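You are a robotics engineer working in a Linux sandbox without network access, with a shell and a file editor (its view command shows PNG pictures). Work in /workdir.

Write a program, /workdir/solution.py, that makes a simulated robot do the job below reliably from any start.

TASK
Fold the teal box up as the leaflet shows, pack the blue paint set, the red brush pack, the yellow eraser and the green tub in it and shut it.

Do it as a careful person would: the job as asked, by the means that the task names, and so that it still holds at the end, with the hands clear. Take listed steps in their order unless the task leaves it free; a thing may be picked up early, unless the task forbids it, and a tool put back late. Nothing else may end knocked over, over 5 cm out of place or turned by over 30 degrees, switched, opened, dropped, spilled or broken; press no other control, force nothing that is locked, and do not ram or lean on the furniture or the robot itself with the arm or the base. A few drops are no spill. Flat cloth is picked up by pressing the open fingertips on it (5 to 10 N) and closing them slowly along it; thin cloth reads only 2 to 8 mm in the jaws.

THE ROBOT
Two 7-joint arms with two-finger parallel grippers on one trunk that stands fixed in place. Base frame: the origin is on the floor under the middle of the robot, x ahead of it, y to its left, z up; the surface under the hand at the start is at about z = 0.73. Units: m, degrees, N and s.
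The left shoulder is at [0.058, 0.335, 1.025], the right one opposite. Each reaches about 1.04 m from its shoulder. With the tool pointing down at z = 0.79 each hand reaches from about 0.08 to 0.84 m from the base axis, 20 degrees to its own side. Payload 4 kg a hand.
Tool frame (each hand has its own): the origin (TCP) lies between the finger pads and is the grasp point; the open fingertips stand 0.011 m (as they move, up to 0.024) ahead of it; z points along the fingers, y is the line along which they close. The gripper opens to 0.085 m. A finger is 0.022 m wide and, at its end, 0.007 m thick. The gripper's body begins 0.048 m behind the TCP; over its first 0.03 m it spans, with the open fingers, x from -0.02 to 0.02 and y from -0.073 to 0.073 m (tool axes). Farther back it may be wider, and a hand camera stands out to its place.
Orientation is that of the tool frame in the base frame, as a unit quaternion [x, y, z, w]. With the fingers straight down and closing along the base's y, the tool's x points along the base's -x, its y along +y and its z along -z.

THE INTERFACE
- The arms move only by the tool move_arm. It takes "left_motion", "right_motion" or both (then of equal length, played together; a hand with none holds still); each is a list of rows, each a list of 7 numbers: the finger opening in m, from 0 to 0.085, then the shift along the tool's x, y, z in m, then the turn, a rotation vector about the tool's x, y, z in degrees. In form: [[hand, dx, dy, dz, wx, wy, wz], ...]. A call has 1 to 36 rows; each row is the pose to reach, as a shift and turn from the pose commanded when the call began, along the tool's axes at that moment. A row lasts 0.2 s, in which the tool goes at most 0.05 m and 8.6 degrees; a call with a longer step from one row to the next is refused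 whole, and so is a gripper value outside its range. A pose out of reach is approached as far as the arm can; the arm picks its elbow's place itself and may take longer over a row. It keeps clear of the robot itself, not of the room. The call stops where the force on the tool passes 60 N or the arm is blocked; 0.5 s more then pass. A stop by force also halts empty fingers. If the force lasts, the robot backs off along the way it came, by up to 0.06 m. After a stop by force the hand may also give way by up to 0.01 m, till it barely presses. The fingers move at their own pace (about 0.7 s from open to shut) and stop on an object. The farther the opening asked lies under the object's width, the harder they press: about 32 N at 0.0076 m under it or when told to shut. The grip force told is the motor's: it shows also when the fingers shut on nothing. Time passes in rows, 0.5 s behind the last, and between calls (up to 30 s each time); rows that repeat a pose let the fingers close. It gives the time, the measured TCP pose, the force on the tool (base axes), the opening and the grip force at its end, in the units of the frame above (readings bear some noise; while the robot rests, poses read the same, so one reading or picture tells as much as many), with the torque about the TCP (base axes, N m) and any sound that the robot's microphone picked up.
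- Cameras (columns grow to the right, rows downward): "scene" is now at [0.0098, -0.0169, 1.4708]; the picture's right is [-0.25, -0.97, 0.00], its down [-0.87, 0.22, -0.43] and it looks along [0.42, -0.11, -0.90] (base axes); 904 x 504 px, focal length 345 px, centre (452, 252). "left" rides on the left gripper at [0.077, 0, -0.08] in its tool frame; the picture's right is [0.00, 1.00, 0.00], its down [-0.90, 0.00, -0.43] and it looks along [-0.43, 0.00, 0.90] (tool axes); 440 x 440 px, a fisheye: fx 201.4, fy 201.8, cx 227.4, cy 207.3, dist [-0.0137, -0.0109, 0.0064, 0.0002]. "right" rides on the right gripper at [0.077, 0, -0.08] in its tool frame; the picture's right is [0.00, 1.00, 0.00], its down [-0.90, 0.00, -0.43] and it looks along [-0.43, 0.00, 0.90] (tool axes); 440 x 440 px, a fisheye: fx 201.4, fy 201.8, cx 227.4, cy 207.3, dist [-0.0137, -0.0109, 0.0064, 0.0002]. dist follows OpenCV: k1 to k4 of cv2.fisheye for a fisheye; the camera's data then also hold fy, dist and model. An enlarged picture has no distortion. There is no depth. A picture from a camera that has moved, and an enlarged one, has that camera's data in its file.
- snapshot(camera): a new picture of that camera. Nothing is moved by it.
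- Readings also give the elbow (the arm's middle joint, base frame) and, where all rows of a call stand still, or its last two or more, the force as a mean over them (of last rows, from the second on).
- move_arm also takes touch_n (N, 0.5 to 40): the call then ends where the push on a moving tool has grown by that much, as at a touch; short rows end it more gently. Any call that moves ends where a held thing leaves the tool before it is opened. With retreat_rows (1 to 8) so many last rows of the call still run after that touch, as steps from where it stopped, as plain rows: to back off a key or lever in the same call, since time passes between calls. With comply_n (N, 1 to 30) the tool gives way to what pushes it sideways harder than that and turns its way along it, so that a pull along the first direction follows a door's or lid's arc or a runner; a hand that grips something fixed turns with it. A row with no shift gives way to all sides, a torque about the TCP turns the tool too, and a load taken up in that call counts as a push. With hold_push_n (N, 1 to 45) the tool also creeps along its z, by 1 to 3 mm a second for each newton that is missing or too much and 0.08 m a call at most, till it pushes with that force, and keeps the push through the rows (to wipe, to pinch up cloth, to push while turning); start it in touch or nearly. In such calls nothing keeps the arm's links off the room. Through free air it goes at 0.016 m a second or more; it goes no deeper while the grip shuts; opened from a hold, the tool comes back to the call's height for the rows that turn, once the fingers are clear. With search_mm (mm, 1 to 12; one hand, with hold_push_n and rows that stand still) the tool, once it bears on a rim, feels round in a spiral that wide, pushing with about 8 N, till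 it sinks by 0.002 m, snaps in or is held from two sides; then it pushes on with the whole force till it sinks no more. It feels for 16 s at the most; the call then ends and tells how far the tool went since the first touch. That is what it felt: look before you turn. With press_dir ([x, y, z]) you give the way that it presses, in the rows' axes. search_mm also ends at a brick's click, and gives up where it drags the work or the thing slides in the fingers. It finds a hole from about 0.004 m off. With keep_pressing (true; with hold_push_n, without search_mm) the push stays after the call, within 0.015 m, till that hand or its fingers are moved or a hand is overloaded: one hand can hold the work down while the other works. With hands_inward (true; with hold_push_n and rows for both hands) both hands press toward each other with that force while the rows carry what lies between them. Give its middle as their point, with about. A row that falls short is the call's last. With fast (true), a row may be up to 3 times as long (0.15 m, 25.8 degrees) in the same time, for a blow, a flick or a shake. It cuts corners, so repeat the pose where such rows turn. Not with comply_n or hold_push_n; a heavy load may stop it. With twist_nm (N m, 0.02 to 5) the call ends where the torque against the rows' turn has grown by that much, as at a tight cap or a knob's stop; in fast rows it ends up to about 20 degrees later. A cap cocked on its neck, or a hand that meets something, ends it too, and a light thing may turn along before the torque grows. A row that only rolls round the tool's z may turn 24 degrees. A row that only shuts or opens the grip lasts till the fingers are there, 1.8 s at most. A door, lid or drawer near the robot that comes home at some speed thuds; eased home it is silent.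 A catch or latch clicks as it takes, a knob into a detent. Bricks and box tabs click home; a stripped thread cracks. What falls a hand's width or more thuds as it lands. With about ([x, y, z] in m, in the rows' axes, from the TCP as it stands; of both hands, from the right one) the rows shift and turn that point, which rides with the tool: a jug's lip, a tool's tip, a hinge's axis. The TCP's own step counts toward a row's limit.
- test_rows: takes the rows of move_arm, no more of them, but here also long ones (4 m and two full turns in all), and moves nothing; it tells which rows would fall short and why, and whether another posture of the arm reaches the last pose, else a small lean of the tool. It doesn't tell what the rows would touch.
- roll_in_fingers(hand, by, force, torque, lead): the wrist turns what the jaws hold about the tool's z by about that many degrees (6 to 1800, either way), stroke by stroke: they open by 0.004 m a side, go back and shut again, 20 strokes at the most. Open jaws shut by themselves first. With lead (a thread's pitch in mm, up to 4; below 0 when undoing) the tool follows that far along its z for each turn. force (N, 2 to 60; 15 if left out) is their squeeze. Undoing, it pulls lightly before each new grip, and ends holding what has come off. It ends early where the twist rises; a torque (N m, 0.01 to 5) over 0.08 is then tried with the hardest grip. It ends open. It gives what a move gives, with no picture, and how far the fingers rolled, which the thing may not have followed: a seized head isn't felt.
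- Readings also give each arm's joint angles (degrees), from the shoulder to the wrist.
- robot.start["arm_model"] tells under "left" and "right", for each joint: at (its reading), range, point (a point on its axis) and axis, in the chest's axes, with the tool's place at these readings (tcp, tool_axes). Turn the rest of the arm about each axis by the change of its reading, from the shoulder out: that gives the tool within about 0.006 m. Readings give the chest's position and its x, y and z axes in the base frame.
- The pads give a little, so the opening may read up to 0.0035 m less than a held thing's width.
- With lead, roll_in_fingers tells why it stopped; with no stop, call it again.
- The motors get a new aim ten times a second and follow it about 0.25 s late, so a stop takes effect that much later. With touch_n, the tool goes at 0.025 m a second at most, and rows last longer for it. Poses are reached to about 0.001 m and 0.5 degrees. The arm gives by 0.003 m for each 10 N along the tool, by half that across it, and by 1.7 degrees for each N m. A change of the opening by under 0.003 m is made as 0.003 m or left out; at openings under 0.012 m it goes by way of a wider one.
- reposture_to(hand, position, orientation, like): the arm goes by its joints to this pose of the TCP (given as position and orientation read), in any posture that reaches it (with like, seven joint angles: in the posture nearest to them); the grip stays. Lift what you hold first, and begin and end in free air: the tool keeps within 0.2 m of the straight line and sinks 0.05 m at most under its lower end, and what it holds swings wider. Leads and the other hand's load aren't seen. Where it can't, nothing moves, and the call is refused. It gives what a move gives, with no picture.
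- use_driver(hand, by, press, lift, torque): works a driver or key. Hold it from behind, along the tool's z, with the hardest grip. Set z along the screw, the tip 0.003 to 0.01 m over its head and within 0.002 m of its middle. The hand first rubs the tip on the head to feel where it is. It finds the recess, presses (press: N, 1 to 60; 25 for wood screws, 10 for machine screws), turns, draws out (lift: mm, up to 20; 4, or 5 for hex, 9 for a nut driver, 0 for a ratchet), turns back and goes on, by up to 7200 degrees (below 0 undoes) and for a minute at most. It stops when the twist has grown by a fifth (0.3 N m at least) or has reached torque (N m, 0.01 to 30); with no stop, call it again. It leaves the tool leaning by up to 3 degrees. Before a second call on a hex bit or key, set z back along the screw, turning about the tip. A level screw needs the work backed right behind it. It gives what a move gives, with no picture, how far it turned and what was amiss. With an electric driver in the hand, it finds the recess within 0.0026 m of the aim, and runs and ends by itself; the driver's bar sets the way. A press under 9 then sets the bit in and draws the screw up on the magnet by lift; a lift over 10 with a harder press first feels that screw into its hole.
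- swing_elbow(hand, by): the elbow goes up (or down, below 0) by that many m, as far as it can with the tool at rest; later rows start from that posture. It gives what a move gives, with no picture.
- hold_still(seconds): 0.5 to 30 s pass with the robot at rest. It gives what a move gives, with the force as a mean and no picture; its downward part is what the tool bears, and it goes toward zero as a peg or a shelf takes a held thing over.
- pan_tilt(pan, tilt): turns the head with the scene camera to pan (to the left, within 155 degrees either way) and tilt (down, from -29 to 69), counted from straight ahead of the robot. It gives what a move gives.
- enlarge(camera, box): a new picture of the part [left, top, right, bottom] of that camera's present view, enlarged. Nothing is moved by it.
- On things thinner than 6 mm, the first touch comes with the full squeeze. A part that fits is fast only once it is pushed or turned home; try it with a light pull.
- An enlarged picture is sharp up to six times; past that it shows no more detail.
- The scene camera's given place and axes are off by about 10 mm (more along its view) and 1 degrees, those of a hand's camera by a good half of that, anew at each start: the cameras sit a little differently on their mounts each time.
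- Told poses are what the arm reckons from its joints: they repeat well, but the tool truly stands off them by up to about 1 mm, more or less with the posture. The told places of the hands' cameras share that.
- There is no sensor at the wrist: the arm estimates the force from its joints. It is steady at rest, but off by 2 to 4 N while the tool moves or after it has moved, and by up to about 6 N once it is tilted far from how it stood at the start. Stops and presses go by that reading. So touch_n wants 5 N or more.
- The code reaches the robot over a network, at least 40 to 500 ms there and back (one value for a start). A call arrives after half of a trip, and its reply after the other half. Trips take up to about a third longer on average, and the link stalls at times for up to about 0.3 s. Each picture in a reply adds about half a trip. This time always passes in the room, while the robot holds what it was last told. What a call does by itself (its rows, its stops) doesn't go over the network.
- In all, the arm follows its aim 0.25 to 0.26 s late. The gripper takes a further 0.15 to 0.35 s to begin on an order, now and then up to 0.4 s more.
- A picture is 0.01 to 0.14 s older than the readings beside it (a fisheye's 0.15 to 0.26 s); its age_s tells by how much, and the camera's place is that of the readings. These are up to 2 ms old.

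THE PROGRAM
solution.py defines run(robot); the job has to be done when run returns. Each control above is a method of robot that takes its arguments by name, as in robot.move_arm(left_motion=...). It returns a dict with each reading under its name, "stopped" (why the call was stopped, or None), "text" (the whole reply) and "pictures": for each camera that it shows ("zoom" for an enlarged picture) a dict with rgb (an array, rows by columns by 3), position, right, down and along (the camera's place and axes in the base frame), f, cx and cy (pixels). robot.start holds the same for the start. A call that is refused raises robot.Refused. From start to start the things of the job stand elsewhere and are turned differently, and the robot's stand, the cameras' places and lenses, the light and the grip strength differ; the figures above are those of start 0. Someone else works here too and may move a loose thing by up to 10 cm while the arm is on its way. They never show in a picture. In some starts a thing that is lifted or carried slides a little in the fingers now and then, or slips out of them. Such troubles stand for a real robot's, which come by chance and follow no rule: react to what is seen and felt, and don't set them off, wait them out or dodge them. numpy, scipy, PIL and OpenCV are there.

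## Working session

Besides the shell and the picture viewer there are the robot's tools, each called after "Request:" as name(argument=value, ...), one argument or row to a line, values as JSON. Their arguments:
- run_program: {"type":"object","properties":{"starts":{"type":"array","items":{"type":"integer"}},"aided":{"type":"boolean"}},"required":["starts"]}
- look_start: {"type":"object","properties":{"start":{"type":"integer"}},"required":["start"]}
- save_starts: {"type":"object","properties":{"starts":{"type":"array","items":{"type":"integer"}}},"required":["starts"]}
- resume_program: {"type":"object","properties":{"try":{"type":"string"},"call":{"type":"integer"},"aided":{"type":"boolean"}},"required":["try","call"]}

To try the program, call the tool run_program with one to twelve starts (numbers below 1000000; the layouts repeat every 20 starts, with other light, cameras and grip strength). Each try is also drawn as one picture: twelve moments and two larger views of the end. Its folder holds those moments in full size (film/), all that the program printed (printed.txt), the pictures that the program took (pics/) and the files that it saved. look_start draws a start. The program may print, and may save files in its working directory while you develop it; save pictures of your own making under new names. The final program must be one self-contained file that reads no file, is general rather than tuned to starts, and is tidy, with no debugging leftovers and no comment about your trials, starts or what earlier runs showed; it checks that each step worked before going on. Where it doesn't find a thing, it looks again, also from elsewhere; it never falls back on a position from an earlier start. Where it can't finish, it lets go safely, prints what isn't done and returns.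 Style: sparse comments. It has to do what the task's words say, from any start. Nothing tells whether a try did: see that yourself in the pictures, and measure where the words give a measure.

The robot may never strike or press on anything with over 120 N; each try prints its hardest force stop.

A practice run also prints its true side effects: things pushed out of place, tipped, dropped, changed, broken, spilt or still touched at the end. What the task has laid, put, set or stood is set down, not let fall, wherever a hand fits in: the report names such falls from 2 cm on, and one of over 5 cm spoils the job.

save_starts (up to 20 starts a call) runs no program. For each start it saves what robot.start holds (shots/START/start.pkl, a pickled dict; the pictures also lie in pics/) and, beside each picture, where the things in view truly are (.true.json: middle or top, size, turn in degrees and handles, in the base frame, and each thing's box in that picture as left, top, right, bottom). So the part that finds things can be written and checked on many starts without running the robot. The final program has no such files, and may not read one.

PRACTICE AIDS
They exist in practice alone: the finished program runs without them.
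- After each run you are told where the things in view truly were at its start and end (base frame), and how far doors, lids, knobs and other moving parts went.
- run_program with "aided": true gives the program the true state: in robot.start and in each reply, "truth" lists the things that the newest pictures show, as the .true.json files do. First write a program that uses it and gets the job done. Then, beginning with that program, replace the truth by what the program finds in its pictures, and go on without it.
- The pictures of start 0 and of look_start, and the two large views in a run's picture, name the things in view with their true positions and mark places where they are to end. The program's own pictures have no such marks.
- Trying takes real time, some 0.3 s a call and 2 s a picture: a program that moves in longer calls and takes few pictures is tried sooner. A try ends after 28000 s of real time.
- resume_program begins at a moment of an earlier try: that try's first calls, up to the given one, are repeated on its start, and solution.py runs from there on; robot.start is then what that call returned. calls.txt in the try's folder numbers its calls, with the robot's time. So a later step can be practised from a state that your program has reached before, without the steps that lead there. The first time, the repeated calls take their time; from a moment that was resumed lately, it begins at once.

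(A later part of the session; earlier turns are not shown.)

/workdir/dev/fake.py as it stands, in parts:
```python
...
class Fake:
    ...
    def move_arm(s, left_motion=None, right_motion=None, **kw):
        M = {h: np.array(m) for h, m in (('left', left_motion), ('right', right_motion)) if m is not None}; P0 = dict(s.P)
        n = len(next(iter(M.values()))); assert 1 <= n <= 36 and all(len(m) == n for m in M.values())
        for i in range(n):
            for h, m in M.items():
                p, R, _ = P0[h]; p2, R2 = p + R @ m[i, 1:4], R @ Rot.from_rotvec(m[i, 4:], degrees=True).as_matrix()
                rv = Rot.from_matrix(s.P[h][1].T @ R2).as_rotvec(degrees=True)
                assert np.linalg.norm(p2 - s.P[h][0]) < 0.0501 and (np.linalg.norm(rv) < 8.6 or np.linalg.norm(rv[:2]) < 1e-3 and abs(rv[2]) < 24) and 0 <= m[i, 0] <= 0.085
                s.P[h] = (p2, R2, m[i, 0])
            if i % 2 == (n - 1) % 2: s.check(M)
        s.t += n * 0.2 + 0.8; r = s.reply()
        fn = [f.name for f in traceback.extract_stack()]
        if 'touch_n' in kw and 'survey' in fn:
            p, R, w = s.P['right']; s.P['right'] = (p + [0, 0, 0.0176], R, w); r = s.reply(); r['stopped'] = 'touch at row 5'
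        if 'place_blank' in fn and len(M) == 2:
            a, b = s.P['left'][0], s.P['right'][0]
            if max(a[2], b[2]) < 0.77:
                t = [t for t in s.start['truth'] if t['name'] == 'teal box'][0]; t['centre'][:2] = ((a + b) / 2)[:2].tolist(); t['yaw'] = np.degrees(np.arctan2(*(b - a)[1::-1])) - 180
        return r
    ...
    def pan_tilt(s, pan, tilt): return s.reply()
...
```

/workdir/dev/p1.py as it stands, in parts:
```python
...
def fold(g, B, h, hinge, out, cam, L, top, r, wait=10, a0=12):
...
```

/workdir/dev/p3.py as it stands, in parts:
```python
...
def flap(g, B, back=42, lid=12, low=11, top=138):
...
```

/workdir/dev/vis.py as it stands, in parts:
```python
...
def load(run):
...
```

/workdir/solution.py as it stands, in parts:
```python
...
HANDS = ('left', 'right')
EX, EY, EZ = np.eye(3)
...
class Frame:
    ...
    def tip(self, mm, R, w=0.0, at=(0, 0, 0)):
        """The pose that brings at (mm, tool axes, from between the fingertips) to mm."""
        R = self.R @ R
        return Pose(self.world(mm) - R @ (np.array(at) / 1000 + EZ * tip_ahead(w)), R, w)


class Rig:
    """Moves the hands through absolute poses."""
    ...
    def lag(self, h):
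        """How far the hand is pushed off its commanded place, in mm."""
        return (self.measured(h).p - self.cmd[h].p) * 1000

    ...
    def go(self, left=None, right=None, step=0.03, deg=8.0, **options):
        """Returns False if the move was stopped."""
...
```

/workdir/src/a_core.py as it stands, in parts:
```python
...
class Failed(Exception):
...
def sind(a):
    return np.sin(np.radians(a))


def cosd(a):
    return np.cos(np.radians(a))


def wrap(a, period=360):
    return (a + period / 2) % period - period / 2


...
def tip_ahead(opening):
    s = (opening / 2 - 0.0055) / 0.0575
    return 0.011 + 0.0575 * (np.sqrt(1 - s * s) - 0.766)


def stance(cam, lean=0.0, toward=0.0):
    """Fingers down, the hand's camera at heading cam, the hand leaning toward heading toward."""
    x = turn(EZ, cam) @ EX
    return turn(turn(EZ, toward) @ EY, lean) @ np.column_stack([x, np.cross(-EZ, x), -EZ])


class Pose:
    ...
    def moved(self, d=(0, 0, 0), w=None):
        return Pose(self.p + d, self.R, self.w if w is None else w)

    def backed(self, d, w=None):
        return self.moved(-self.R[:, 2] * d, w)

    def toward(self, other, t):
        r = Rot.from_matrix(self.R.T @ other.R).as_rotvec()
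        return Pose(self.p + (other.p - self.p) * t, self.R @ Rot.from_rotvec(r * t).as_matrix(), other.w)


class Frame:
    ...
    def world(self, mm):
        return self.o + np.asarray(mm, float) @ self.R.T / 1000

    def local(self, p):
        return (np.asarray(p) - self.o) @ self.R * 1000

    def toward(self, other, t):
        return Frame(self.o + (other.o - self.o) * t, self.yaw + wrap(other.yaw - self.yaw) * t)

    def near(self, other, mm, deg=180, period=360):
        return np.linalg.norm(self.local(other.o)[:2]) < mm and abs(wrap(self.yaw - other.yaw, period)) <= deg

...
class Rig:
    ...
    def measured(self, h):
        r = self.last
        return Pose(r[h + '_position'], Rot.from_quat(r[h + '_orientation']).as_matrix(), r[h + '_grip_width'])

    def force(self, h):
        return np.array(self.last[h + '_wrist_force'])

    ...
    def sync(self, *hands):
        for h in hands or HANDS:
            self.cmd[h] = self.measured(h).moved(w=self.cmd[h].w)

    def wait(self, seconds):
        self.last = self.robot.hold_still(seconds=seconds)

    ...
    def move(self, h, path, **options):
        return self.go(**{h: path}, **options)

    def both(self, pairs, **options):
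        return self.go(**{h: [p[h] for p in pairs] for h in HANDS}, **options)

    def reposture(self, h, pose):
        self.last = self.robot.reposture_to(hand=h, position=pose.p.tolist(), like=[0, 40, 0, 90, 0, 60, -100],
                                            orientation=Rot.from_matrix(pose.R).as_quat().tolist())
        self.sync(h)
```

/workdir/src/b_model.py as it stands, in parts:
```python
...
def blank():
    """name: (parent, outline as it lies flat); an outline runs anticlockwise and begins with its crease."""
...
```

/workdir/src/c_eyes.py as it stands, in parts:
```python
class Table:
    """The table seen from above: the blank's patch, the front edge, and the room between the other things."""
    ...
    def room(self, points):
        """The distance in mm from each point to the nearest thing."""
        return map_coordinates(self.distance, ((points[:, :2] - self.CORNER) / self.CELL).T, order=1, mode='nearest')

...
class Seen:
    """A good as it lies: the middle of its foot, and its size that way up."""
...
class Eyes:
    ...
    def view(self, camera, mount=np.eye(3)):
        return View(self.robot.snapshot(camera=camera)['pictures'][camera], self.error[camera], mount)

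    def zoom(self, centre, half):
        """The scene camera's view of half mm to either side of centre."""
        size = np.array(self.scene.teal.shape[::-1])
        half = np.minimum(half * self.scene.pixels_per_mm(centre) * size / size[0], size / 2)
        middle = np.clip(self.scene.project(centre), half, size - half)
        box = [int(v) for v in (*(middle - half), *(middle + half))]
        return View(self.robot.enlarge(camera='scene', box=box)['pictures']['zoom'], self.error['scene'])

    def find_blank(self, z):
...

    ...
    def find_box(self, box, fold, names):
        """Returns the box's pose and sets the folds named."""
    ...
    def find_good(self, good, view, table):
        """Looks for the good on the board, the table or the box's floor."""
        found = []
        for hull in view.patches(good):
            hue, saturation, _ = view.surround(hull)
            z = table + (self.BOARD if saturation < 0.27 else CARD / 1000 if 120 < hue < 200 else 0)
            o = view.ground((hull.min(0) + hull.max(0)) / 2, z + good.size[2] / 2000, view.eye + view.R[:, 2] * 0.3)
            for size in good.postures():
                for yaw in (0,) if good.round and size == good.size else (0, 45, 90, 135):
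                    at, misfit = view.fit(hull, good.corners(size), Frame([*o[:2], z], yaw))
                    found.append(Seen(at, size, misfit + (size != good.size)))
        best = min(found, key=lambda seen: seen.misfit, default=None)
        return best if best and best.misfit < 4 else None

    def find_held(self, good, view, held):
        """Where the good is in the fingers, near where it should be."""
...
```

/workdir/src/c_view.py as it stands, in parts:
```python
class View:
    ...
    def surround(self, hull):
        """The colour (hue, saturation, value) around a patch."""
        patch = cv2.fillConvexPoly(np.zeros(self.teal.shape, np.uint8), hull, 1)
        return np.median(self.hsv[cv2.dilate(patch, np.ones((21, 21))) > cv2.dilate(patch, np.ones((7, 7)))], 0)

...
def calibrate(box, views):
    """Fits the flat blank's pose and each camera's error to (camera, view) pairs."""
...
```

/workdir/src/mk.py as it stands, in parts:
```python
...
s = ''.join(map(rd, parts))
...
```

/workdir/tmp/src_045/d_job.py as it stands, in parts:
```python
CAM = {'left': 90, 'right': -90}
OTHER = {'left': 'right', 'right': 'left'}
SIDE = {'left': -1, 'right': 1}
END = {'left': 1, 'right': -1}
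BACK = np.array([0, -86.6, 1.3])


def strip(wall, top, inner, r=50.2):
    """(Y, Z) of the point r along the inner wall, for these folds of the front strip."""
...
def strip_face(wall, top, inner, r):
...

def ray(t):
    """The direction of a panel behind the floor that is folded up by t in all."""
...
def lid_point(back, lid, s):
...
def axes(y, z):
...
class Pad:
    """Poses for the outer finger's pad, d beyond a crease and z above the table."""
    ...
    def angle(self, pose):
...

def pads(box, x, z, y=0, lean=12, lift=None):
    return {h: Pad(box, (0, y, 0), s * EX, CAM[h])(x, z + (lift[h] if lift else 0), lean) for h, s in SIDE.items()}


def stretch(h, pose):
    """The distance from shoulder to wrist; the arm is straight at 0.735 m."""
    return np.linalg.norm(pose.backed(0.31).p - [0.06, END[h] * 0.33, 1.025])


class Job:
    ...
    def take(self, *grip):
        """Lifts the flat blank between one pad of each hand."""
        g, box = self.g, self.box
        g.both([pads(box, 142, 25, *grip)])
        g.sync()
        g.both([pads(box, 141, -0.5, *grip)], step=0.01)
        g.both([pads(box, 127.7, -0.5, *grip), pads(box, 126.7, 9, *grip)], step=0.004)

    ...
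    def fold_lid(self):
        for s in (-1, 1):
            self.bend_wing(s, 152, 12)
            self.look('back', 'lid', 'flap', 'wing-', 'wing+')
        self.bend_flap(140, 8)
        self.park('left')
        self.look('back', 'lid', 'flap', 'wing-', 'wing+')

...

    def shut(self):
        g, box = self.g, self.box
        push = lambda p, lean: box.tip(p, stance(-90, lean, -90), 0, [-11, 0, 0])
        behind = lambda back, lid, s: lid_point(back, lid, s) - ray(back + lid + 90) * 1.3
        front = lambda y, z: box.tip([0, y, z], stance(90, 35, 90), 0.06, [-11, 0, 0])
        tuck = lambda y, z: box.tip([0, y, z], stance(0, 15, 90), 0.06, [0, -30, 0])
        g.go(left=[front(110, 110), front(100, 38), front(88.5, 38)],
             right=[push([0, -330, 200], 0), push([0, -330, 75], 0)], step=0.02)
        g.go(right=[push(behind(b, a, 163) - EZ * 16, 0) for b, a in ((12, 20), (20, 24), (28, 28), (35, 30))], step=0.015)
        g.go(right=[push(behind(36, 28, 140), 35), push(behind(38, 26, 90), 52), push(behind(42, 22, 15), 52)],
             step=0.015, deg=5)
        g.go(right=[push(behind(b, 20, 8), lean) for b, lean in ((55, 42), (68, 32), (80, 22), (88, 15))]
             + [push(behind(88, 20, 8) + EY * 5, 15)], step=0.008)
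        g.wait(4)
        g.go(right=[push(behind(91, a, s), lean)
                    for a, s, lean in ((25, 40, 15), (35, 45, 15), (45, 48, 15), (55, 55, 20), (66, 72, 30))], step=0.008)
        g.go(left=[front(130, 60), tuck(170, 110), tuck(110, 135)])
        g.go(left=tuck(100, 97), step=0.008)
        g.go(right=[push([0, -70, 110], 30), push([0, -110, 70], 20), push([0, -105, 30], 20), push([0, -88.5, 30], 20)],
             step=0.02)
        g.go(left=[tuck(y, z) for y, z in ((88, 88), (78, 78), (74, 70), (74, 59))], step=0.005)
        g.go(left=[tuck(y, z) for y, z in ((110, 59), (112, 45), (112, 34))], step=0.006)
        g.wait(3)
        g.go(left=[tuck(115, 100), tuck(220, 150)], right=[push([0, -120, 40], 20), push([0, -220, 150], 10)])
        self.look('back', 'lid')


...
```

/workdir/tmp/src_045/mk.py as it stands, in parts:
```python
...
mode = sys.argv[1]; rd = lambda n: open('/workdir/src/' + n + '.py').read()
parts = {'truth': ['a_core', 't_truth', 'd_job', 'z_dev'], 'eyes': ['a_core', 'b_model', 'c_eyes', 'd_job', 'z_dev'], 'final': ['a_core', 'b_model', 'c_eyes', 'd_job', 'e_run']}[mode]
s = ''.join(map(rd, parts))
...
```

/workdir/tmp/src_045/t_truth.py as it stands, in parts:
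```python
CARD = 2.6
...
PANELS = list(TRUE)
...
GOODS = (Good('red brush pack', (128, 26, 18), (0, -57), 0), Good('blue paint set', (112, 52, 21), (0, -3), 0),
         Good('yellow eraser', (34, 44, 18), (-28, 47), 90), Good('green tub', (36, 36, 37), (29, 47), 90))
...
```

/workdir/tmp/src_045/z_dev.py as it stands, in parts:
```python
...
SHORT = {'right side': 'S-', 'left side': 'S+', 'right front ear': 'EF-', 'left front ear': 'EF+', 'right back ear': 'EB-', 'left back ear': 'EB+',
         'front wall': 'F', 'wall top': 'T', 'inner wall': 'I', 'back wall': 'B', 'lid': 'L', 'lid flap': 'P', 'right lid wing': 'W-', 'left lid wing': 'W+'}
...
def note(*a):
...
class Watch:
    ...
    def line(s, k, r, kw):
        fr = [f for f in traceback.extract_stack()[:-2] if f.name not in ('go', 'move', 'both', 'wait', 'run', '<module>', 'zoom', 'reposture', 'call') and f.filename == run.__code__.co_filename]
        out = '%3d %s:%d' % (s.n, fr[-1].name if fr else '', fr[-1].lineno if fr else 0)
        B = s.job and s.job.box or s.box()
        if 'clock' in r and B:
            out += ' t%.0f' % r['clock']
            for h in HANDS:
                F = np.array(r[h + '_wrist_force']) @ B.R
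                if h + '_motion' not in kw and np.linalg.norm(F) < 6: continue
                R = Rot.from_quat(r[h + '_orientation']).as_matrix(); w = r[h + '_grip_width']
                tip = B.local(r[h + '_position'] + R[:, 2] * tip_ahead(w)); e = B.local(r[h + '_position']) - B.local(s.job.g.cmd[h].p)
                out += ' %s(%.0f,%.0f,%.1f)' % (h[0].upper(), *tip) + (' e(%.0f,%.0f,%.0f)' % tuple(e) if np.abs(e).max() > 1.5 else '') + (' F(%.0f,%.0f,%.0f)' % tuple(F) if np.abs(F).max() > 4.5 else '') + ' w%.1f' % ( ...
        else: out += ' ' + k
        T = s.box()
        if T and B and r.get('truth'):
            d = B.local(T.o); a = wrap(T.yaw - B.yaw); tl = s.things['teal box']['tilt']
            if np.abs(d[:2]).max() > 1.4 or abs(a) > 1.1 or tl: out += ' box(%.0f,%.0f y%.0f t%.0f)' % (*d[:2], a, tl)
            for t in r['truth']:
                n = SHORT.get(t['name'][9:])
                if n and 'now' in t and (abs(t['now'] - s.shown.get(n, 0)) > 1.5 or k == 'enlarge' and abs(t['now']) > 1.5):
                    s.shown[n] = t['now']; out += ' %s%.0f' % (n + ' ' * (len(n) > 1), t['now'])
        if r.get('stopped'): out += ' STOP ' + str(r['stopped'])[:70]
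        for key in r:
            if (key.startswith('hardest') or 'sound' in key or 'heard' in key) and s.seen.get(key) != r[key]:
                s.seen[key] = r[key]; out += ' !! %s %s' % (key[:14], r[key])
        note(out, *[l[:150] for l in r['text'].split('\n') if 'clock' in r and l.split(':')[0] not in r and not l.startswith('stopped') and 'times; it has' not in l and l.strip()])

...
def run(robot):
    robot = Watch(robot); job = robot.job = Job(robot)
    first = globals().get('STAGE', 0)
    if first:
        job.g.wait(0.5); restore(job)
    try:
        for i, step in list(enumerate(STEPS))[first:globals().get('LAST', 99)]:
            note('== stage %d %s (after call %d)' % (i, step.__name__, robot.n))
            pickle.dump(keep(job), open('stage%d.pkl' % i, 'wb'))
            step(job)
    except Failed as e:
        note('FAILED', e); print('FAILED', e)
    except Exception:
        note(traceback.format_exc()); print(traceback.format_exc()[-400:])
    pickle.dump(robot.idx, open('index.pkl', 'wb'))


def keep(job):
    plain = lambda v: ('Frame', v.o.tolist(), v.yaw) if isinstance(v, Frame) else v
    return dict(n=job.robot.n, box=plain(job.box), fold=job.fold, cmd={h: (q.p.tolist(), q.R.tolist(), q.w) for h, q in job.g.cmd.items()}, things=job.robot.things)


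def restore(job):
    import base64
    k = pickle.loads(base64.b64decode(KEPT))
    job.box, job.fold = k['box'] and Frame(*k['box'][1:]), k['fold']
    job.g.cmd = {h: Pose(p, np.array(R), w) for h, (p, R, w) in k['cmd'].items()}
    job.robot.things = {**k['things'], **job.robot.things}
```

```bash
cd /workdir && python3 - <<'E'
p='src/c_view.py'; s=open(p).read()
s=s.replace('''        """The colour (hue, saturation, value) around a patch."""''','''        """The shares of grey and of teal around a patch."""''')
s=s.replace("        return np.median(self.hsv[cv2.dilate(patch, np.ones((21, 21))) > cv2.dilate(patch, np.ones((7, 7)))], 0)",
"        ring = cv2.dilate(patch, np.ones((17, 17))) > cv2.dilate(patch, np.ones((7, 7)))\n        return np.mean(self.hsv[ring, 1] < 0.28), np.mean(self.teal[ring] > 0.6)")
open(p,'w').write(s)
p='src/c_eyes.py'; s=open(p).read()
s=s.replace("            hue, saturation, _ = view.surround(hull)\n","            grey, teal = view.surround(hull)\n").replace("(self.BOARD if saturation < 0.27 else CARD / 1000 if 120 < hue < 200 else 0)","(CARD / 1000 if teal > 0.3 else self.BOARD if grey > 0.4 else 0)")
open(p,'w').write(s)

p='src/d_job.py'; s=open(p).read()
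head=s[:s.index("def stretch(")]
head=head.replace("BACK = np.array([0, -86.6, 1.3])\n","""BACK = np.array([0, -86.6, 1.3])
SHOULDER = {h: np.array([0.06, 0.33 * END[h], 1.025]) for h in HANDS}
ASIDE = {'left': Pose([0.43, 0.24, 1.04], stance(90), 0.0), 'right': Pose([0.43, -0.42, 1.04], stance(-90), 0.0)}
""")
head=head.replace("def pads(box, x, z, y=0, lean=12, lift=None):\n    return {h: Pad(box, (0, y, 0), s * EX, CAM[h])(x, z + (lift[h] if lift else 0), lean) for h, s in SIDE.items()}",
"def pads(box, x, z, y=0, lean=12):\n    return {h: Pad(box, (0, y, 0), s * EX, CAM[h])(x, z, lean) for h, s in SIDE.items()}")
body='''def strain(h, pose):
    """By how many mm the wrist is out of easy reach, or the left one too near the right upper arm."""
    wrist = pose.backed(0.31).p
    over = max(0, np.linalg.norm(wrist - SHOULDER[h]) - 0.695)
    if h == 'left':
        over += max(0, 0.17 - np.linalg.norm(wrist[:2] - [0.11, -0.31])) + max(0, 0.16 - wrist[0])
    return over * 1000


def grip_strain(box, grip):
    return sum(strain(h, q) for h, q in pads(box, 142, 25, *grip).items())


RIM = np.vstack([p.points[::4] for p in PANELS.values()])
ELBOW_ROOM = np.vstack([RIM, [(170, y, 0) for y in (-60, -30, 0)], [(150, y, 0) for y in (-115, 115)], [(0, 213, 0)]])


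def workplace(table):
    """Where the blank has room all round, its floor is on the table and both hands reach their work."""
    def cost(box):
        overhang = table.edge + 0.03 - box.world([(-81.5, -86, 0), (-81.5, 86, 0)])[:, 0].min()
        flap_reach = box.world([0, -360, 0])[0] - 0.455
        folded_arm = 0.38 - np.linalg.norm((box.o - SHOULDER['right'])[:2])
        return (2 * max(0, 15 - table.room(box.world(ELBOW_ROOM)).min()) + 1000 * max(0, overhang)
                + 1000 * max(0, flap_reach) + 500 * max(0, folded_arm) + grip_strain(box, (35, 12))
                + 40 * np.linalg.norm(box.o[:2] - [0.45, -0.19]) + 0.1 * abs(box.yaw))

    return min((Frame([x, y, table.z], yaw) for x in np.arange(0.38, 0.53, 0.01) for y in np.arange(-0.28, -0.11, 0.01)
                for yaw in range(-12, 7, 3)), key=cost)


def route(table, start, goal, grip):
    """The blank's poses on the way that keeps it clearest of the other things."""
    def way(via, n):
        return [a.toward(b, (i + 1) / n) for a, b in ((start, via), (via, goal)) for i in range(n)]

    def cost(via):
        return (sum(max(0, 15 - table.room(at.world(RIM)).min()) for at in way(via, 4)) + 3 * grip_strain(via, grip)
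                + 50 * np.linalg.norm(via.o - middle.o) + 0.05 * abs(via.yaw - middle.yaw))

    middle, shifts = start.toward(goal, 0.5), np.arange(-0.06, 0.061, 0.02)
    return way(min((Frame(middle.o + [x, y, 0], start.toward(goal, t).yaw)
                    for x in shifts for y in shifts for t in (0, 0.5, 1)), key=cost), 10)


class Job:
    def __init__(self, robot):
        self.robot, self.g, self.eyes = robot, Rig(robot), Eyes(robot)
        self.box, self.table, self.fold = None, None, dict(FLAT)

    def look(self, *names):
        """Finds the box anew and measures the folds named; tells whether the box is still where it was."""
        before, self.box = self.box, self.eyes.find_box(self.box, self.fold, names)
        return self.box.near(before, 8, 4)

    def hand_view(self, h):
        return self.eyes.view(h, self.g.measured(h).R)

    def park(self, *hands):
        paths = {}
        for h in hands or HANDS:
            c = self.g.cmd[h]
            paths[h] = [c.moved(EZ * max(0, self.box.o[2] + 0.11 - c.p[2])),
                        self.box.tip([0, END[h] * 170, 110], stance(CAM[h]), c.w)]
        self.g.go(**paths)
        self.g.sync(*paths)

    def hold(self, h, x, y, lean=20, force=18):
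        """Holds the box down by its floor; the arm's give keeps up the push."""
        g = self.g
        at = lambda z: self.box.tip([x, y, CARD + 11 * sind(lean) + z], stance(CAM[h], lean, CAM[h]), 0.05)
        for _ in range(3):
            g.move(h, at(75))
            if self.look():
                break
        g.move(h, at(7))
        g.sync(h)
        idle = g.force(h)[2]
        g.move(h, at(-8), step=0.005)
        more = np.clip((force / max(g.force(h)[2] - idle, 4) - 1) * max(g.lag(h)[2], 4), -3, 16)
        g.move(h, at(-8 - more), step=0.005)
        if g.lag(h)[2] < 3:
            raise Failed('holding the box down')
        self.look()

    def feel_table(self, box):
        g = self.g
        g.go(right=[box.tip([0, 0, 200], stance(-90)), box.tip([0, 0, 35], stance(-90))])
        if g.go(right=box.tip([0, 0, -30], stance(-90)), step=0.003, touch_n=8):
            raise Failed('feeling the table')
        z = g.measured('right').p[2] - tip_ahead(0) - CARD / 1000
        g.go(right=g.cmd['right'].moved(EZ * 0.2))
        return z

    def survey(self):
        """Finds the blank, feels the table's height and calibrates the cameras on the blank."""
        g = self.g
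        g.go(**{h: Pose([0.46, y, 1.04], g.cmd[h].R, 0.0) for h, y in zip(HANDS, (0.22, -0.3))})
        for h in HANDS:
            g.reposture(h, ASIDE[h])
        self.robot.pan_tilt(pan=-10, tilt=60)
        z = self.feel_table(self.eyes.find_blank(0.73))
        for _ in range(3):
            g.go(**ASIDE)
            box = self.eyes.find_blank(z)
            views = [('scene', self.eyes.zoom(box.world([0, -70, 0]), 400))]
            for h, stands in (('right', ((-10, -40, -220), (-100, -20, -150), (-100, -20, 20), (-10, -60, -60), (80, -20, -60))),
                              ('left', ((0, -40, 90), (-90, -20, 110)))):
                for cam, x, y in stands:
                    place = [np.clip(box.o[0] + x / 1000, 0.39, 0.52), box.o[1] + y / 1000, z + 0.22]
                    g.move(h, Pose(place, stance(cam), 0.0))
                    views.append((h, self.hand_view(h)))
                g.move(h, ASIDE[h])
            self.box = self.eyes.calibrate(box, views[::-1])
            if self.box:
                self.table = Table(self.eyes.view('scene'), z)
                return
        raise Failed('measuring the blank')

    def shove(self):
        """Pushes a blank that lies too near the robot away from it."""
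        g = self.g
        at = lambda x, z: self.box.tip([x, -70, z], stance(0, 20, 0), 0.075, [11, 0, 0])
        g.go(**ASIDE)
        g.go(right=[at(-60, 130), at(-145, 25)])
        g.sync('right')
        g.go(right=[at(-145, 0), at(-90, 0), at(-100, 25)], step=0.007)
        g.go(right=at(0, 130))

    def carry(self, way, grip):
        """Lifts the flat blank between one pad of each hand and takes it along way."""
        g, box = self.g, self.box
        g.both([pads(box, 142, 25, *grip)])
        g.sync()
        g.both([pads(box, 141, -0.5, *grip)], step=0.01)
        g.both([pads(box, 127, -0.5, *grip), pads(box, 124.5, 9, *grip)], step=0.004)
        g.both([pads(at, 124.5, 9, *grip) for at in way], step=0.008, deg=2)
        g.both([pads(way[-1], x, z, *grip) for x, z in ((127, 2), (142, 2), (142, 25))], step=0.006)
        g.both([pads(way[-1], 142, 100, *grip)])
        self.box = way[-1]

    def place_blank(self):
        goal = workplace(self.table)
        for _ in range(7):
            self.look()
            if self.box.near(goal, 10, 3):
                return
            pinched = lambda y: max(0, 12 - self.table.room(self.box.world([(150, y, 0)]))[0])
            grip = min(product((0, 35, -35, 70, -70), (12, 8)), key=lambda k: (
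                grip_strain(self.box, k) + grip_strain(goal, k) + pinched(k[0]) + abs(k[0]) / 50 - k[1] / 4))
            if self.box.o[0] < goal.o[0] - 0.02 and grip_strain(self.box, grip) > 12:
                self.shove()
                continue
            self.g.both([pads(self.box, 142, 100, *grip)])
            if self.look():
                self.carry(route(self.table, self.box, goal, grip), grip)
        self.look()
        if not self.box.near(goal, 30, 8):
            raise Failed('laying the blank straight')

    def crease(self, name, bend, top, most, want, least):
        """Bends a panel to top, and farther each time till it springs back to no less than want."""
        for _ in range(4):
            before = self.fold[name]
            bend(top)
            self.look(name)
            if self.fold[name] >= want or before >= least and top == most:
                break
            if self.fold[name] > 55:
                top = min(top + (want + 3 - self.fold[name]) / 0.7, most)
        if self.fold[name] < least:
            raise Failed('folding the ' + name.rstrip('+-'))

    def crack(self, h, pad, length):
        """Starts a flat panel up by its edge, pushing hard enough along it that the pad can't slip."""
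        g, r = self.g, length - 14
        g.move(h, pad(length + 9, 25))
        g.sync(h)
        g.move(h, [pad(length + 8, -0.5), pad(length - 7, -0.5)], step=0.006)
        g.move(h, [pad(r * cosd(a), 2 + r * sind(a)) for a in np.linspace(0, 62, 5)], step=0.003)
        g.wait(3)
        g.move(h, [pad(length + 9, 35), pad(length + 9, 25)], step=0.015)
        g.sync(h)

    def bend_side(self, h, name, top):
        g, s = self.g, SIDE[h]
        g.move(h, Pad(self.box, [s * 81.5, END[h] * 35, 0], s * EX, CAM[h])(60, 100))
        self.hold(OTHER[h], -s * 18, -END[h] * 55, force=30)
        pad = Pad(self.box, [s * 81.5, END[h] * 35, 0], s * EX, CAM[h])
        edge = lambda a: pad(51.2 * cosd(a) - 7, 1 + 46 * (sind(a) - sind(12)))
        face = lambda a: pad(40 * cosd(a), 1.3 + 40 * sind(a), 15)
        if self.fold[name] < 9:
            self.crack(h, pad, 51.2)
        else:
            g.move(h, [pad(60, 100), pad(60, 30)])
        if self.fold[name] < 55:
            g.move(h, [pad(59, 1), pad(45, 1)], step=0.007)
            g.move(h, [edge(a) for a in (24, 36, 48, 60)], step=0.005)
        aim = top + 6
        g.move(h, [face(a) for a in np.linspace(80, aim, 6)], step=0.008)
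        for _ in range(3):
            short = top - pad.angle(g.measured(h))
            if short < 1.5:
                break
            aim = min(aim + 2.2 * short, top + 30)
            g.move(h, face(aim), step=0.005)
        g.wait(10)
        g.move(h, [face(a) for a in np.linspace(aim, 80, 4)[1:]] + [pad(20, 80)], step=0.015)
        self.park()

    def fold_sides(self):
        for h, name in zip(HANDS, ('side-', 'side+')):
            self.crease(name, lambda top: self.bend_side(h, name, top), 141, 154, 81, 74)

    def bend_ear(self, h, s, top):
        g, e = self.g, END[h]
        R = stance(CAM[h], 12 if s < 0 and e < 0 else 0, 0)

        def at(a, off=0, up=0):
            along, normal = np.array([-s * sind(a), e * cosd(a), 0]), np.array([s * cosd(a), e * sind(a), 0])
            half = 1.3 + abs(normal @ R[:, 0]) * 11 + abs(normal @ R[:, 1]) * 10
            return self.box.tip([s * 81.5, e * 83.3, 14 + up] + along * 36 + normal * (half + off), R)

        g.move(h, [at(-15, 16, 70), at(-15, 16)])
        g.move(h, [at(a) for a in np.linspace(-10, top, 11)], step=0.015)
        g.wait(7)
        g.move(h, [at(a) for a in np.linspace(top, 65, 5)] + [at(65, 0, 70)], step=0.02)
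        g.move(h, self.box.tip([0, e * 170, 110], stance(CAM[h])))

    def fold_ear_pair(self, h, names):
        self.hold(OTHER[h], 0, *{'left': (-50, 25, 15), 'right': (28, 25, 15)}[h])
        for name in names:
            self.crease(name, lambda top: self.bend_ear(h, 1 if '+' in name else -1, top),
                        152 if h == 'left' else 158, 168, 80, 70)
        self.park()

    def straighten_sides(self):
        at = lambda x, z: pads(self.box, x, z, 30)
        self.g.both([at(105, 80), at(105, 38)])
        self.g.both([at(78, 38)] * 3 + [at(105, 38), at(105, 80)], step=0.01)
        self.park()
        self.look('side-', 'side+')

    def fold_ears(self):
        self.fold_ear_pair('left', ('front ear-', 'front ear+'))
        self.fold_ear_pair('right', ('back ear-', 'back ear+'))
        self.look()
        self.straighten_sides()

    def raise_front(self):
        g = self.g
        pad = Pad(self.box, (0, 0, 0), EY, 0)
        g.go(left=pad(204, 90))
        if self.fold['inner'] < 10:
            self.crack('left', Pad(self.box, (0, 141, 0), EY, 0), 53.7)
        g.go(left=[pad(204, 25), pad(202, 2), pad(188, 2)], step=0.007)
        g.go(left=[pad(*strip(1.7 * u, 8 + u, 8 + u) - [6 - 0.3 * u, 12]) for u in (4, 8, 12, 16, 20)], step=0.007)
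        g.go(left=[pad(*strip_face(a, b, b, 39), 15) for a, b in ((55, 22), (75, 20), (90, 22))], step=0.007)
        g.go(left=[pad(*strip_face(a, 5, b, 39), 15) for a, b in ((70, 35), (45, 25))] + [pad(175, 80), pad(175, 120)],
             step=0.015)
        g.sync('left')

    def roll_front(self):
        g, (wall, top, inner) = self.g, (self.fold[n] for n in ('front', 'top', 'inner'))
        edge = lambda p, side, lean=0: self.box.tip([0, *p], stance(90, -lean, 90), 0.05, [side * 11, 0, 0])
        g.go(left=[edge((175, 110), -1), edge((175, 70), -1)])
        g.go(left=[edge(strip_face(a, top + b, inner + c, r), -1)
                   for a, b, c, r in ((wall + 10, 0, 0, 35), (75, 4, 4, 32), (90, 7, 12, 28))], step=0.01)
        # The narrow wall top only folds if it is pushed close to its own crease.
        g.go(left=edge(strip_face(90, top + 7, inner + 12, 10), -1), step=0.007)
        g.go(left=[edge(p, -1) for p in ((77, 62), (74, 57), (71, 52), (69, 47), (68, 42), (68, 38))], step=0.003)
        g.wait(2)
        g.go(left=[edge((84, 53), 1), edge(strip_face(90, 80, 25, 30), 1)], step=0.007)
        for arc in (((45, 33, 5), (60, 36, 10), (75, 38, 13)), ((90, 38, 13), (100, 38, 13)),
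                    ((110, 38, 13), (120, 42, 13), (130, 48, 13))):
            g.go(left=[edge(strip_face(90, 88, a, r), 1, lean) for a, r, lean in arc], step=0.005, deg=3)
        g.wait(2)
        g.go(left=[edge((68, 20), 1, 10), edge((62, 30), 1, 0), edge((62, 110), 1, 0)], step=0.01)

    def seat_front(self):
        """Presses the tabs home; returns the wall's height."""
        g = self.g
        over = lambda z: self.box.tip([0, 82, z], stance(90))
        g.go(left=[over(100), over(62)])
        g.sync('left')
        g.go(left=over(30), step=0.003)
        g.wait(4)
        height = 30 + g.lag('left')[2]
        g.go(left=over(110))
        return height

    def front_stands(self):
        self.park('left')
        self.fold['top'] = 60
        self.look('front', 'inner')
        return self.fold['front'] > 78

    def fold_front(self):
        self.hold('right', 0, -26, 33, 30)
        for _ in range(6):
            if self.fold['front'] < 25:
                self.raise_front()
                self.look('front', 'inner')
                continue
            self.roll_front()
            if self.front_stands() and self.seat_front() < 55.5 and self.front_stands():
                self.fold.update(front=90, top=90, inner=90)
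                self.park()
                self.look('back ear-', 'back ear+')
                sprung = [n for n in ('back ear-', 'back ear+') if self.fold[n] < 78]
                if sprung:
                    self.fold_ear_pair('right', sprung)
                return
        raise Failed('locking the front wall')

    def on_flap(self, back, lid, flap, w=0.0):
        t = back + lid + flap
        return self.box.tip(lid_point(back, lid, 163) + ray(t) * 21, axes(-ray(t + 90), -ray(t))).moved(w=w)

    def on_wing(self, back, lid, s, a, tilt=25, w=0.0):
        up, inside = ray(back + lid), ray(back + lid + 90)
        out, normal = s * EX * cosd(a) + inside * sind(a), inside * cosd(a) - s * EX * sind(a)
        z = -(up * cosd(tilt) + out * sind(tilt))
        return self.box.tip(lid_point(back, lid, 140.3) + s * 77.5 * EX + out * 43 + z * 21, axes(-normal, z)).moved(w=w)

    def lid_folds(self):
        return np.array([self.fold[n] for n in ('back', 'lid', 'flap')])

    def pinch(self, pose):
        """Shuts the right hand's fingers; tells whether there is card between them."""
        self.g.go(right=pose.moved(w=0.0))
        return 0.0012 < self.g.measured('right').w < 0.008

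    def lift_lid(self):
        """Bends the lid up from the table, so that fingers fit round its flap."""
        g, pad = self.g, Pad(self.box, BACK * EY, -EY, 0)
        arc = lambda a: pad(51 + 199 * cosd(a), 51.2 * sind(min(0.4 * a, 5)) + 199 * sind(a))
        g.go(right=[pad(266, 100), pad(266, 25)])
        g.sync('right')
        g.go(right=[pad(265, -0.5), pad(251, -0.5)], step=0.006)
        g.go(right=[arc(a) for a in range(5, 56, 5)], step=0.012)
        g.wait(2)
        g.go(right=[arc(a) for a in (48, 40, 32, 25)] + [pad(267, 95), pad(287, 150)], step=0.012)

    def swing_back(self):
        g, start = self.g, self.lid_folds()
        q = self.on_flap(*start, 0.07)
        g.go(right=q.backed(0.05))
        g.sync('right')
        g.go(right=q, step=0.015)
        if self.pinch(q):
            g.go(right=[self.on_flap(a, 18, -a / 10) for a in np.linspace(start[0] + 10, 98, 10)], step=0.015)
            g.wait(2)
            g.go(right=[self.on_flap(a, 12, 0) for a in (85, 72, 60, 50, 42)], step=0.02)
            q = self.on_flap(42, 12, 0, 0.085)
        g.go(right=[q, q, q.backed(0.06)])

    def raise_back(self):
        self.hold('left', 0, 28, 25, 20)
        for _ in range(5):
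            if self.fold['back'] + self.fold['lid'] < 15:
                self.lift_lid()
            else:
                self.swing_back()
            self.look('back', 'lid', 'flap')
            if self.fold['back'] > 25:
                return
        raise Failed('raising the back wall')

    def bend_wing(self, name, top):
        g, s, start, rest = self.g, 1 if '+' in name else -1, self.fold[name], self.lid_folds()[:2]
        up, w = self.box.R @ ray(sum(rest)), 0.085 if start < 35 else 0.045
        q = self.on_wing(*rest, s, start, w=w)
        g.go(right=[self.on_wing(*rest, s, start, 3).moved(up * 0.085, w), q.moved(up * 0.025), q], step=0.025)
        if self.pinch(q):
            g.go(right=[self.on_wing(42, 12, s, a) for a in np.linspace(start, top, 17)], deg=6)
            g.wait(12)
            g.go(right=[self.on_wing(42, 12, s, a) for a in np.linspace(top, 88, 6)])
            q = self.on_wing(42, 12, s, 88, w=0.035)
        g.go(right=[q, q, q.backed(0.03), q.moved(up * 0.11)], step=0.02)
        g.go(right=self.on_flap(42, 12, 0, 0.085).backed(0.06))
        self.look('back', 'lid', name)

    def bend_flap(self, top):
        g, start = self.g, self.lid_folds()
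        q = self.on_flap(*start, 0.085 if start[2] < 35 else 0.045)
        g.go(right=[q.backed(0.06), q], step=0.02)
        if self.pinch(q):
            g.go(right=[self.on_flap(*start + ([11, 0, top] - start) * t) for t in np.linspace(0, 1, 15)], deg=5)
            g.wait(8)
            g.go(right=[self.on_flap(11 + 29 * t, 0, top + (85 - top) * t) for t in np.linspace(0, 1, 6)])
            q = self.on_flap(40, 0, 85, 0.04)
        g.go(right=[q, q, q.backed(0.07)], step=0.02)
        g.go(right=self.box.tip([0, -330, 300], stance(0), 0.04))
        self.look('back', 'lid', 'flap')

    def fold_lid(self):
        for name in ('wing-', 'wing+'):
            self.crease(name, lambda top: self.bend_wing(name, top), 153, 165, 84, 78)
        self.crease('flap', self.bend_flap, 140, 150, 70, 60)
        self.park('left')

    def grips(self, good, seen):
        """The poses that take and set down a good: upright, or leaning along it where the reach asks for that."""
        w, z = (seen.size[1] - 3) / 1000, max(6, seen.size[2] - 22)
        upright = good.round and seen.size == good.size
        options = []
        for cam, lean in product(range(0, 360, 30 if upright else 180), (0, -14, 14)):
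            q = seen.at.tip([0, 0, z], stance(cam, lean, cam), w)
            p = self.box.tip([*good.place, z + CARD], stance(good.heading, lean, good.heading), w)
            heading, outboard = wrap(seen.at.yaw + cam), max(q.backed(0.31).p[1] + 0.05, q.p[1] + 0.1 * q.R[1, 0])
            options.append((sum(strain('left', pose.moved(EZ * 0.09)) for pose in (q, p)) + abs(lean) * 0.3
                            + max(0, heading - 110) + max(0, -130 - heading) + abs(heading) * 0.01
                            + 500 * max(0, outboard - 0.42), q, p))
        return min(options, key=lambda o: o[0])[1:]

    def locate(self, good):
        """Looks for a good with the scene camera, then with the left hand's from several places."""
        z = self.box.o[2]
        for centre in ([0.53, 0.2, z], self.box.o):
            seen = self.eyes.find_good(good, self.eyes.zoom(np.array(centre), 430), z)
            if seen:
                return seen
        for x, y in ((0.5, 0.12), (0.45, 0.28), (0.62, 0.2), self.box.o[:2] + [0, 0.05]):
            self.g.go(left=Pose([x, y, z + 0.2], stance(0), 0.08))
            seen = self.eyes.find_good(good, self.hand_view('left'), z)
            if seen:
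                return seen
        raise Failed('finding the ' + good.name)

    def holding(self):
        return self.g.measured('left').w > self.g.cmd['left'].w - 0.001 and self.g.last['left_grasp_force'] > 6

    def pick(self, good, seen):
        """Takes a good after a close look at it; returns how it lay, or None."""
        g = self.g
        for _ in range(3):
            q = self.grips(good, seen)[0]
            g.go(left=q.moved(EZ * 0.09, q.w + 0.022))
            before, seen = seen, self.eyes.find_good(good, self.hand_view('left'), self.box.o[2])
            if not seen:
                return None
            if good.round and seen.size == good.size:
                seen.at = Frame(seen.at.o, before.at.yaw)
            if seen.at.near(before.at, 8, 8, 180):
                break
        q = self.grips(good, seen)[0]
        wide = q.w + (0.01 if self.inside(seen) else 0.022)
        if g.go(left=[q.moved(EZ * 0.05, wide), q.moved(w=wide)], step=0.015) and g.lag('left')[2] < 4:
            g.go(left=q)
            if self.holding():
                return seen
        g.go(left=[q.moved(w=wide)] * 3 + [q.moved(EZ * 0.09, wide)])
        return None

    def put(self, good, seen):
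        """Carries the held good to its place and sets it down; tells whether it got there."""
        g = self.g
        self.look()
        q, p = self.grips(good, seen)
        rise = EZ * (self.box.o[2] + 0.066 - seen.at.o[2])
        if not g.go(left=[q.moved(rise), p.moved(EZ * 0.0634)], carrying=True) or not self.holding():
            return False
        self.look()
        p = self.grips(good, seen)[1]
        g.go(left=p.moved(EZ * 0.0634))
        due = Frame(self.box.world([*good.place, 66]), self.box.yaw + good.heading)
        at = self.eyes.find_held(good, self.hand_view('left'), Seen(due, seen.size, 0))
        slid = due.local(at.o)[0]
        if abs(slid) > 4:
            p = p.moved(due.R[:, 0] * -slid / 1000)
        down = g.go(left=[p.moved(EZ * 0.06), p.moved(EZ * 0.02), p], step=0.012, carrying=True)
        p = g.measured('left').moved(w=p.w + 0.008) if g.lag('left')[2] > 4 else g.cmd['left'].moved(w=p.w + 0.008)
        g.go(left=[p] * 3 + [p.moved(EZ * 0.09)], step=0.02)
        return down

    def inside(self, seen):
        return np.abs(self.box.local(seen.at.o)[:2]).max() < 75

    def in_place(self, good, seen):
        due = Frame(self.box.world([*good.place, 0]), self.box.yaw + good.heading)
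        return seen.at.near(due, 10, 180 if good.round else 12, 180)

    def pack(self):
        for good in GOODS:
            seen = None
            for _ in range(5):
                seen = self.pick(good, seen or self.locate(good))
                if seen and self.put(good, seen):
                    seen = self.eyes.find_good(good, self.hand_view('left'), self.box.o[2])
                    if seen and self.in_place(good, seen):
                        break
                else:
                    seen = None
                    self.park('left')
            else:
                raise Failed('packing the ' + good.name)
            self.park('left')

'''
shut=s[s.index("    def shut(self):"):]
shut=shut.replace("        g, box = self.g, self.box\n","        self.look('back', 'lid', 'flap', 'wing-', 'wing+')\n        g, box = self.g, self.box\n")
open(p,'w').write(head+body+shut)

p='src/mk.py'; s=open(p).read()
s=s.replace("'eyes': ['a_core', 'b_model', 'c_eyes', 'd_job', 'z_dev'], 'final': ['a_core', 'b_model', 'c_eyes', 'd_job', 'e_run']","'eyes': ['a_core', 'b_model', 'c_view', 'c_eyes', 'd_job', 'z_dev'], 'final': ['a_core', 'b_model', 'c_view', 'c_eyes', 'd_job', 'e_run']")
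open(p,'w').write(s)

p='src/z_dev.py'; s=open(p).read()
s=s.replace("    first = globals().get('STAGE', 0)\n","    spy(job, robot)\n    first = globals().get('STAGE', 0)\n")
s=s.replace("things=job.robot.things)","things=job.robot.things,\n                error={c: e.tolist() for c, e in job.eyes.error.items()}, table=job.table and {k: v.astype(np.float32) if isinstance(v, np.ndarray) else v for k, v in vars(job.table).items() if k != 'blank'} if job.fold['side-'] < 10 else None)")
s=s.replace("    job.robot.things = {**k['things'], **job.robot.things}\n","""    job.robot.things = {**k['things'], **job.robot.things}
    job.eyes.error = {c: np.array(e) for c, e in k['error'].items()}; job.eyes.scene = job.eyes.view('scene')
    if k['table']: job.table = Table.__new__(Table); vars(job.table).update(k['table'])


TRUE = {'side-': 'right side', 'side+': 'left side', 'front ear-': 'right front ear', 'front ear+': 'left front ear', 'back ear-': 'right back ear',
        'back ear+': 'left back ear', 'front': 'front wall', 'top': 'wall top', 'inner': 'inner wall', 'back': 'back wall', 'lid': 'lid',
        'flap': 'lid flap', 'wing-': 'right lid wing', 'wing+': 'left lid wing'}


def spy(job, robot):
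    look, good, held = job.look, job.eyes.find_good, job.eyes.find_held
    def look2(*names):
        t = time.process_time(); r = look(*names); T = robot.box(); out = ''
        if T:
            d = job.box.local(T.o); a = wrap(T.yaw - job.box.yaw)
            if np.abs(d[:2]).max() > 2.4 or abs(a) > 1.6: out += ' ERR(%.0f,%.0f y%.0f)' % (*d[:2], a)
        for n in names: out += ' %s %.0f/%.0f' % (SHORT[TRUE[n]], job.fold[n], robot.things.get('teal box ' + TRUE[n], {}).get('now', -99))
        if out or not r: note('    saw%s%s' % (out, '' if r else ' MOVED to %.3f %.3f %.0f' % (*job.box.o[:2], job.box.yaw)))
        return r
    def tell(g, at, what):
        t = robot.things.get(g.name)
        note('    %s %s' % (what, g.name), at and '%s z%.0f' % (job.box.local(at.o)[:2].round(), job.box.local(at.o)[2]),
             'err %s y%.0f foot%.0f' % (((at.o[:2] - t['centre'][:2]) * 1000).round(), wrap(at.yaw - t['yaw'] + 90 * ('eraser' in g.name), 180), t['foot_top_z'][0] * 1000 - 730) if t and at else '')
    def good2(g, view, z):
        s = good(g, view, z); tell(g, s and s.at, 'good m%.1f%s' % (s.misfit, ' FELL' * (s.size != g.size)) if s else 'good'); return s
    def held2(g, view, h):
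        at = held(g, view, h); tell(g, at, 'held' + ' (unseen)' * (at is h.at)); return at
    job.look, job.eyes.find_good, job.eyes.find_held = look2, good2, held2
""")
s=s.replace("'zoom', 'reposture', 'call')","'zoom', 'reposture', 'call', 'play', 'find_box', 'look', 'look2', 'view', 'hand_view', '<lambda>')")
s=s.replace("        else: out += ' ' + k\n","        else: out += ' ' + k[:4]\n")
s=s.replace("(abs(t['now'] - s.shown.get(n, 0)) > 1.5 or k == 'enlarge' and abs(t['now']) > 1.5)","abs(t['now'] - s.shown.get(n, 0)) > 1.5")
s=s.replace("if h + '_motion' not in kw and np.linalg.norm(F) < 6: continue","if h + '_motion' not in kw and (np.linalg.norm(F - s.shown.get(h, 0)) < 4): continue\n                s.shown[h] = F")
s=s.replace("str(r['stopped'])[:70]","re.sub(r'stopped in |\\(| hand\\)|the ', '', str(r['stopped']))[:44]")
s=s.replace("""            if np.abs(d[:2]).max() > 1.4 or abs(a) > 1.1 or tl: out += ' box(%.0f,%.0f y%.0f t%.0f)' % (*d[:2], a, tl)
""","""            now = np.r_[d[:2], a, tl]
            if np.abs(now - s.shown.get('box', 0)).max() > 1.4: s.shown['box'] = now; out += ' box(%.0f,%.0f y%.0f t%.0f)' % tuple(now)
""")
open(p,'w').write(s)
E
cat > tmp/t6.py <<'E'
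exec(open('/workdir/dev/vis.py').read()); exec(open('/workdir/src/d_job.py').read())
tiles=[]
class R:
    def snapshot(s,camera): return {'pictures':{camera:st['pictures'][camera]}}
for n in range(20):
    st=pickle.load(open(f'/workdir/shots/{n}/start.pkl','rb'))
    e=Eyes(R()); b=e.find_blank(0.73); tb=Table(e.scene,0.73); t=time.time(); goal=workplace(tb)
    pinched = lambda y: max(0, 12 - tb.room(b.world([(150, y, 0)]))[0])
    grip = min(product((0, 35, -35, 70, -70), (12, 8)), key=lambda k: (grip_strain(b, k) + grip_strain(goal, k) + pinched(k[0]) + abs(k[0]) / 50 - k[1] / 4))
    way=route(tb,b,goal,grip)
    print(n,'%.1fs'%(time.time()-t),b.o[:2].round(2),round(b.yaw),'->',goal.o[:2].round(2),goal.yaw,'room %.0f edge %.0f'%(tb.room(goal.world(ELBOW_ROOM)).min(),(goal.o[0]-tb.edge)*1000),grip,'strain %.0f %.0f pinch %.0f way %.0f'%(grip_strain(b,grip),grip_strain(goal,(35,12)),pinched(grip[0]),min(tb.room(w.world(RIM)).min() for w in way)))
E
python3 tmp/t6.py
```

```text
0 0.5s [ 0.54 -0.23] -33 -> [ 0.45 -0.19] 0 room 75 edge 115 (0, 12) strain 0 0 pinch 0 way 52
1 0.5s [ 0.46 -0.24] -38 -> [ 0.45 -0.19] 0 room 33 edge 235 (0, 12) strain 0 0 pinch 0 way 41
2 0.5s [ 0.5  -0.11] 10 -> [ 0.45 -0.19] 0 room 85 edge 160 (0, 12) strain 0 0 pinch 0 way 42
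3 0.5s [ 0.49 -0.12] -17 -> [ 0.45 -0.19] 0 room 30 edge 180 (0, 12) strain 0 0 pinch 0 way 17
4 0.5s [ 0.4  -0.18] -10 -> [ 0.4  -0.16] 0 room 20 edge 210 (0, 12) strain 0 0 pinch 0 way 32
5 0.5s [ 0.39 -0.08] -8 -> [ 0.42 -0.19] 0 room 18 edge 195 (35, 12) strain 0 0 pinch 0 way 49
6 0.5s [ 0.44 -0.29] -24 -> [ 0.45 -0.21] 0 room 20 edge 220 (0, 12) strain 0 0 pinch 0 way 23
7 0.5s [ 0.49 -0.15] 9 -> [ 0.45 -0.19] 0 room 91 edge 180 (0, 12) strain 0 0 pinch 0 way 48
8 0.5s [ 0.45 -0.16] -16 -> [ 0.45 -0.19] 0 room 30 edge 235 (0, 12) strain 0 0 pinch 0 way 50
9 0.5s [ 0.5  -0.22] -37 -> [ 0.45 -0.19] 0 room 59 edge 175 (0, 12) strain 0 0 pinch 0 way 26
10 0.5s [ 0.53 -0.13] 25 -> [ 0.5  -0.19] -9 room 62 edge 125 (0, 8) strain 0 0 pinch 0 way 17
11 0.5s [ 0.56 -0.18] -38 -> [ 0.51 -0.19] -9 room 113 edge 130 (0, 12) strain 0 0 pinch 0 way 87
12 0.5s [ 0.5  -0.26] 24 -> [ 0.45 -0.19] 0 room 60 edge 185 (35, 12) strain 0 0 pinch 0 way 25
13 0.5s [ 0.42 -0.16] -11 -> [ 0.43 -0.19] 0 room 16 edge 220 (0, 12) strain 0 0 pinch 0 way 6
14 0.5s [ 0.57 -0.16] 7 -> [ 0.46 -0.19] -3 room 85 edge 120 (-70, 8) strain 11 0 pinch 0 way 24
15 0.5s [ 0.5  -0.07] -5 -> [ 0.45 -0.19] 0 room 52 edge 180 (0, 12) strain 0 0 pinch 0 way 12
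16 0.5s [ 0.35 -0.14] 24 -> [ 0.44 -0.19] 0 room 15 edge 260 (70, 8) strain 0 0 pinch 0 way 34
17 0.5s [ 0.48 -0.16] 26 -> [ 0.45 -0.19] 0 room 95 edge 150 (0, 12) strain 0 0 pinch 0 way 62
18 0.5s [ 0.56 -0.19] -38 -> [ 0.45 -0.19] 0 room 120 edge 125 (0, 12) strain 0 0 pinch 0 way 11
19 0.5s [ 0.53 -0.16] 2 -> [ 0.45 -0.19] 0 room 106 edge 115 (0, 12) strain 0 0 pinch 0 way 75
```

```bash
cd /workdir && cat > dev/dry.py <<'E'
"""python3 dev/dry.py starts...: kinematic dry run of solution.py with stubbed eyes"""
import sys, os, json, glob, runpy, traceback, numpy as np
sys.path.insert(0, '/workdir/dev'); from fake import Fake
os.makedirs('/workdir/tmp/dry', exist_ok=True); os.chdir('/workdir/tmp/dry')
for n in map(int, sys.argv[1:]):
    open('log.txt', 'w'); G = runpy.run_path('/workdir/solution.py'); G = G['run'].__globals__; f = Fake(n); T = {t['name']: t for t in f.start['truth']}
    E, J, Frame = G['Eyes'], G['Job'], G['Frame']; placed = set()
    def stack(): return [x.name for x in traceback.extract_stack()]
    def find_box(s, box, fold, names):
        st = stack()
        for k in names:
            fold[k] = {'flap': 80 if 'bend_flap' in st or 'shut' in st else 5, 'back': 0 if fold['lid'] < 5 and fold['back'] < 5 else 40, 'lid': 22 if fold['lid'] < 5 else 15,
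                       'front': 90 if 'front_stands' in st else 40, 'inner': 26}.get(k, 88)
        if 'shut' in st and s.robot.n > getattr(s, 'n0', 1e9) + 8: fold.update(back=90, lid=90)
        if 'shut' in st and not hasattr(s, 'n0'): s.n0 = s.robot.n
        return box
    def find_good(s, g, view, z):
        st = stack()
        if g.name in placed: b = s.robot.job.box; return G['Seen'](Frame(b.world([*g.place, 2.6]), b.yaw + g.heading), g.size, 0)
        return G['Seen'](Frame([*T[g.name]['centre'][:2], 0.742], T[g.name]['yaw'] + 90 * ('eraser' in g.name)), g.size, 0)
    def find_held(s, g, view, held): placed.add(g.name); return held.at
    E.calibrate = lambda s, box, views: box; E.find_box, E.find_good, E.find_held = find_box, find_good, find_held
    J.holding = lambda s: True; pinch = J.pinch; J.pinch = lambda s, q: pinch(s, q) or True
    lag = G['Rig'].lag; G['Rig'].lag = lambda s, h: np.array([0, 0, 8.]) if stack()[-2] == 'hold' else lag(s, h)
    G['run'](f); print('dry', n, '%d calls, %.0f s' % (f.n, f.t))
E
sed -i "s/p + \[0, 0, 0.0176\]/p + [0, 0, 0.0326]/" dev/fake.py
python3 src/mk.py eyes && python3 dev/dry.py 1 4 10 16 2>&1 | cut -c1-200
```

```text
1264 lines
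FAILED holding the box down
dry 1 30 calls, 80 s
FAILED holding the box down
dry 4 30 calls, 81 s
FAILED holding the box down
dry 10 30 calls, 82 s
FAILED holding the box down
dry 16 30 calls, 82 s
```

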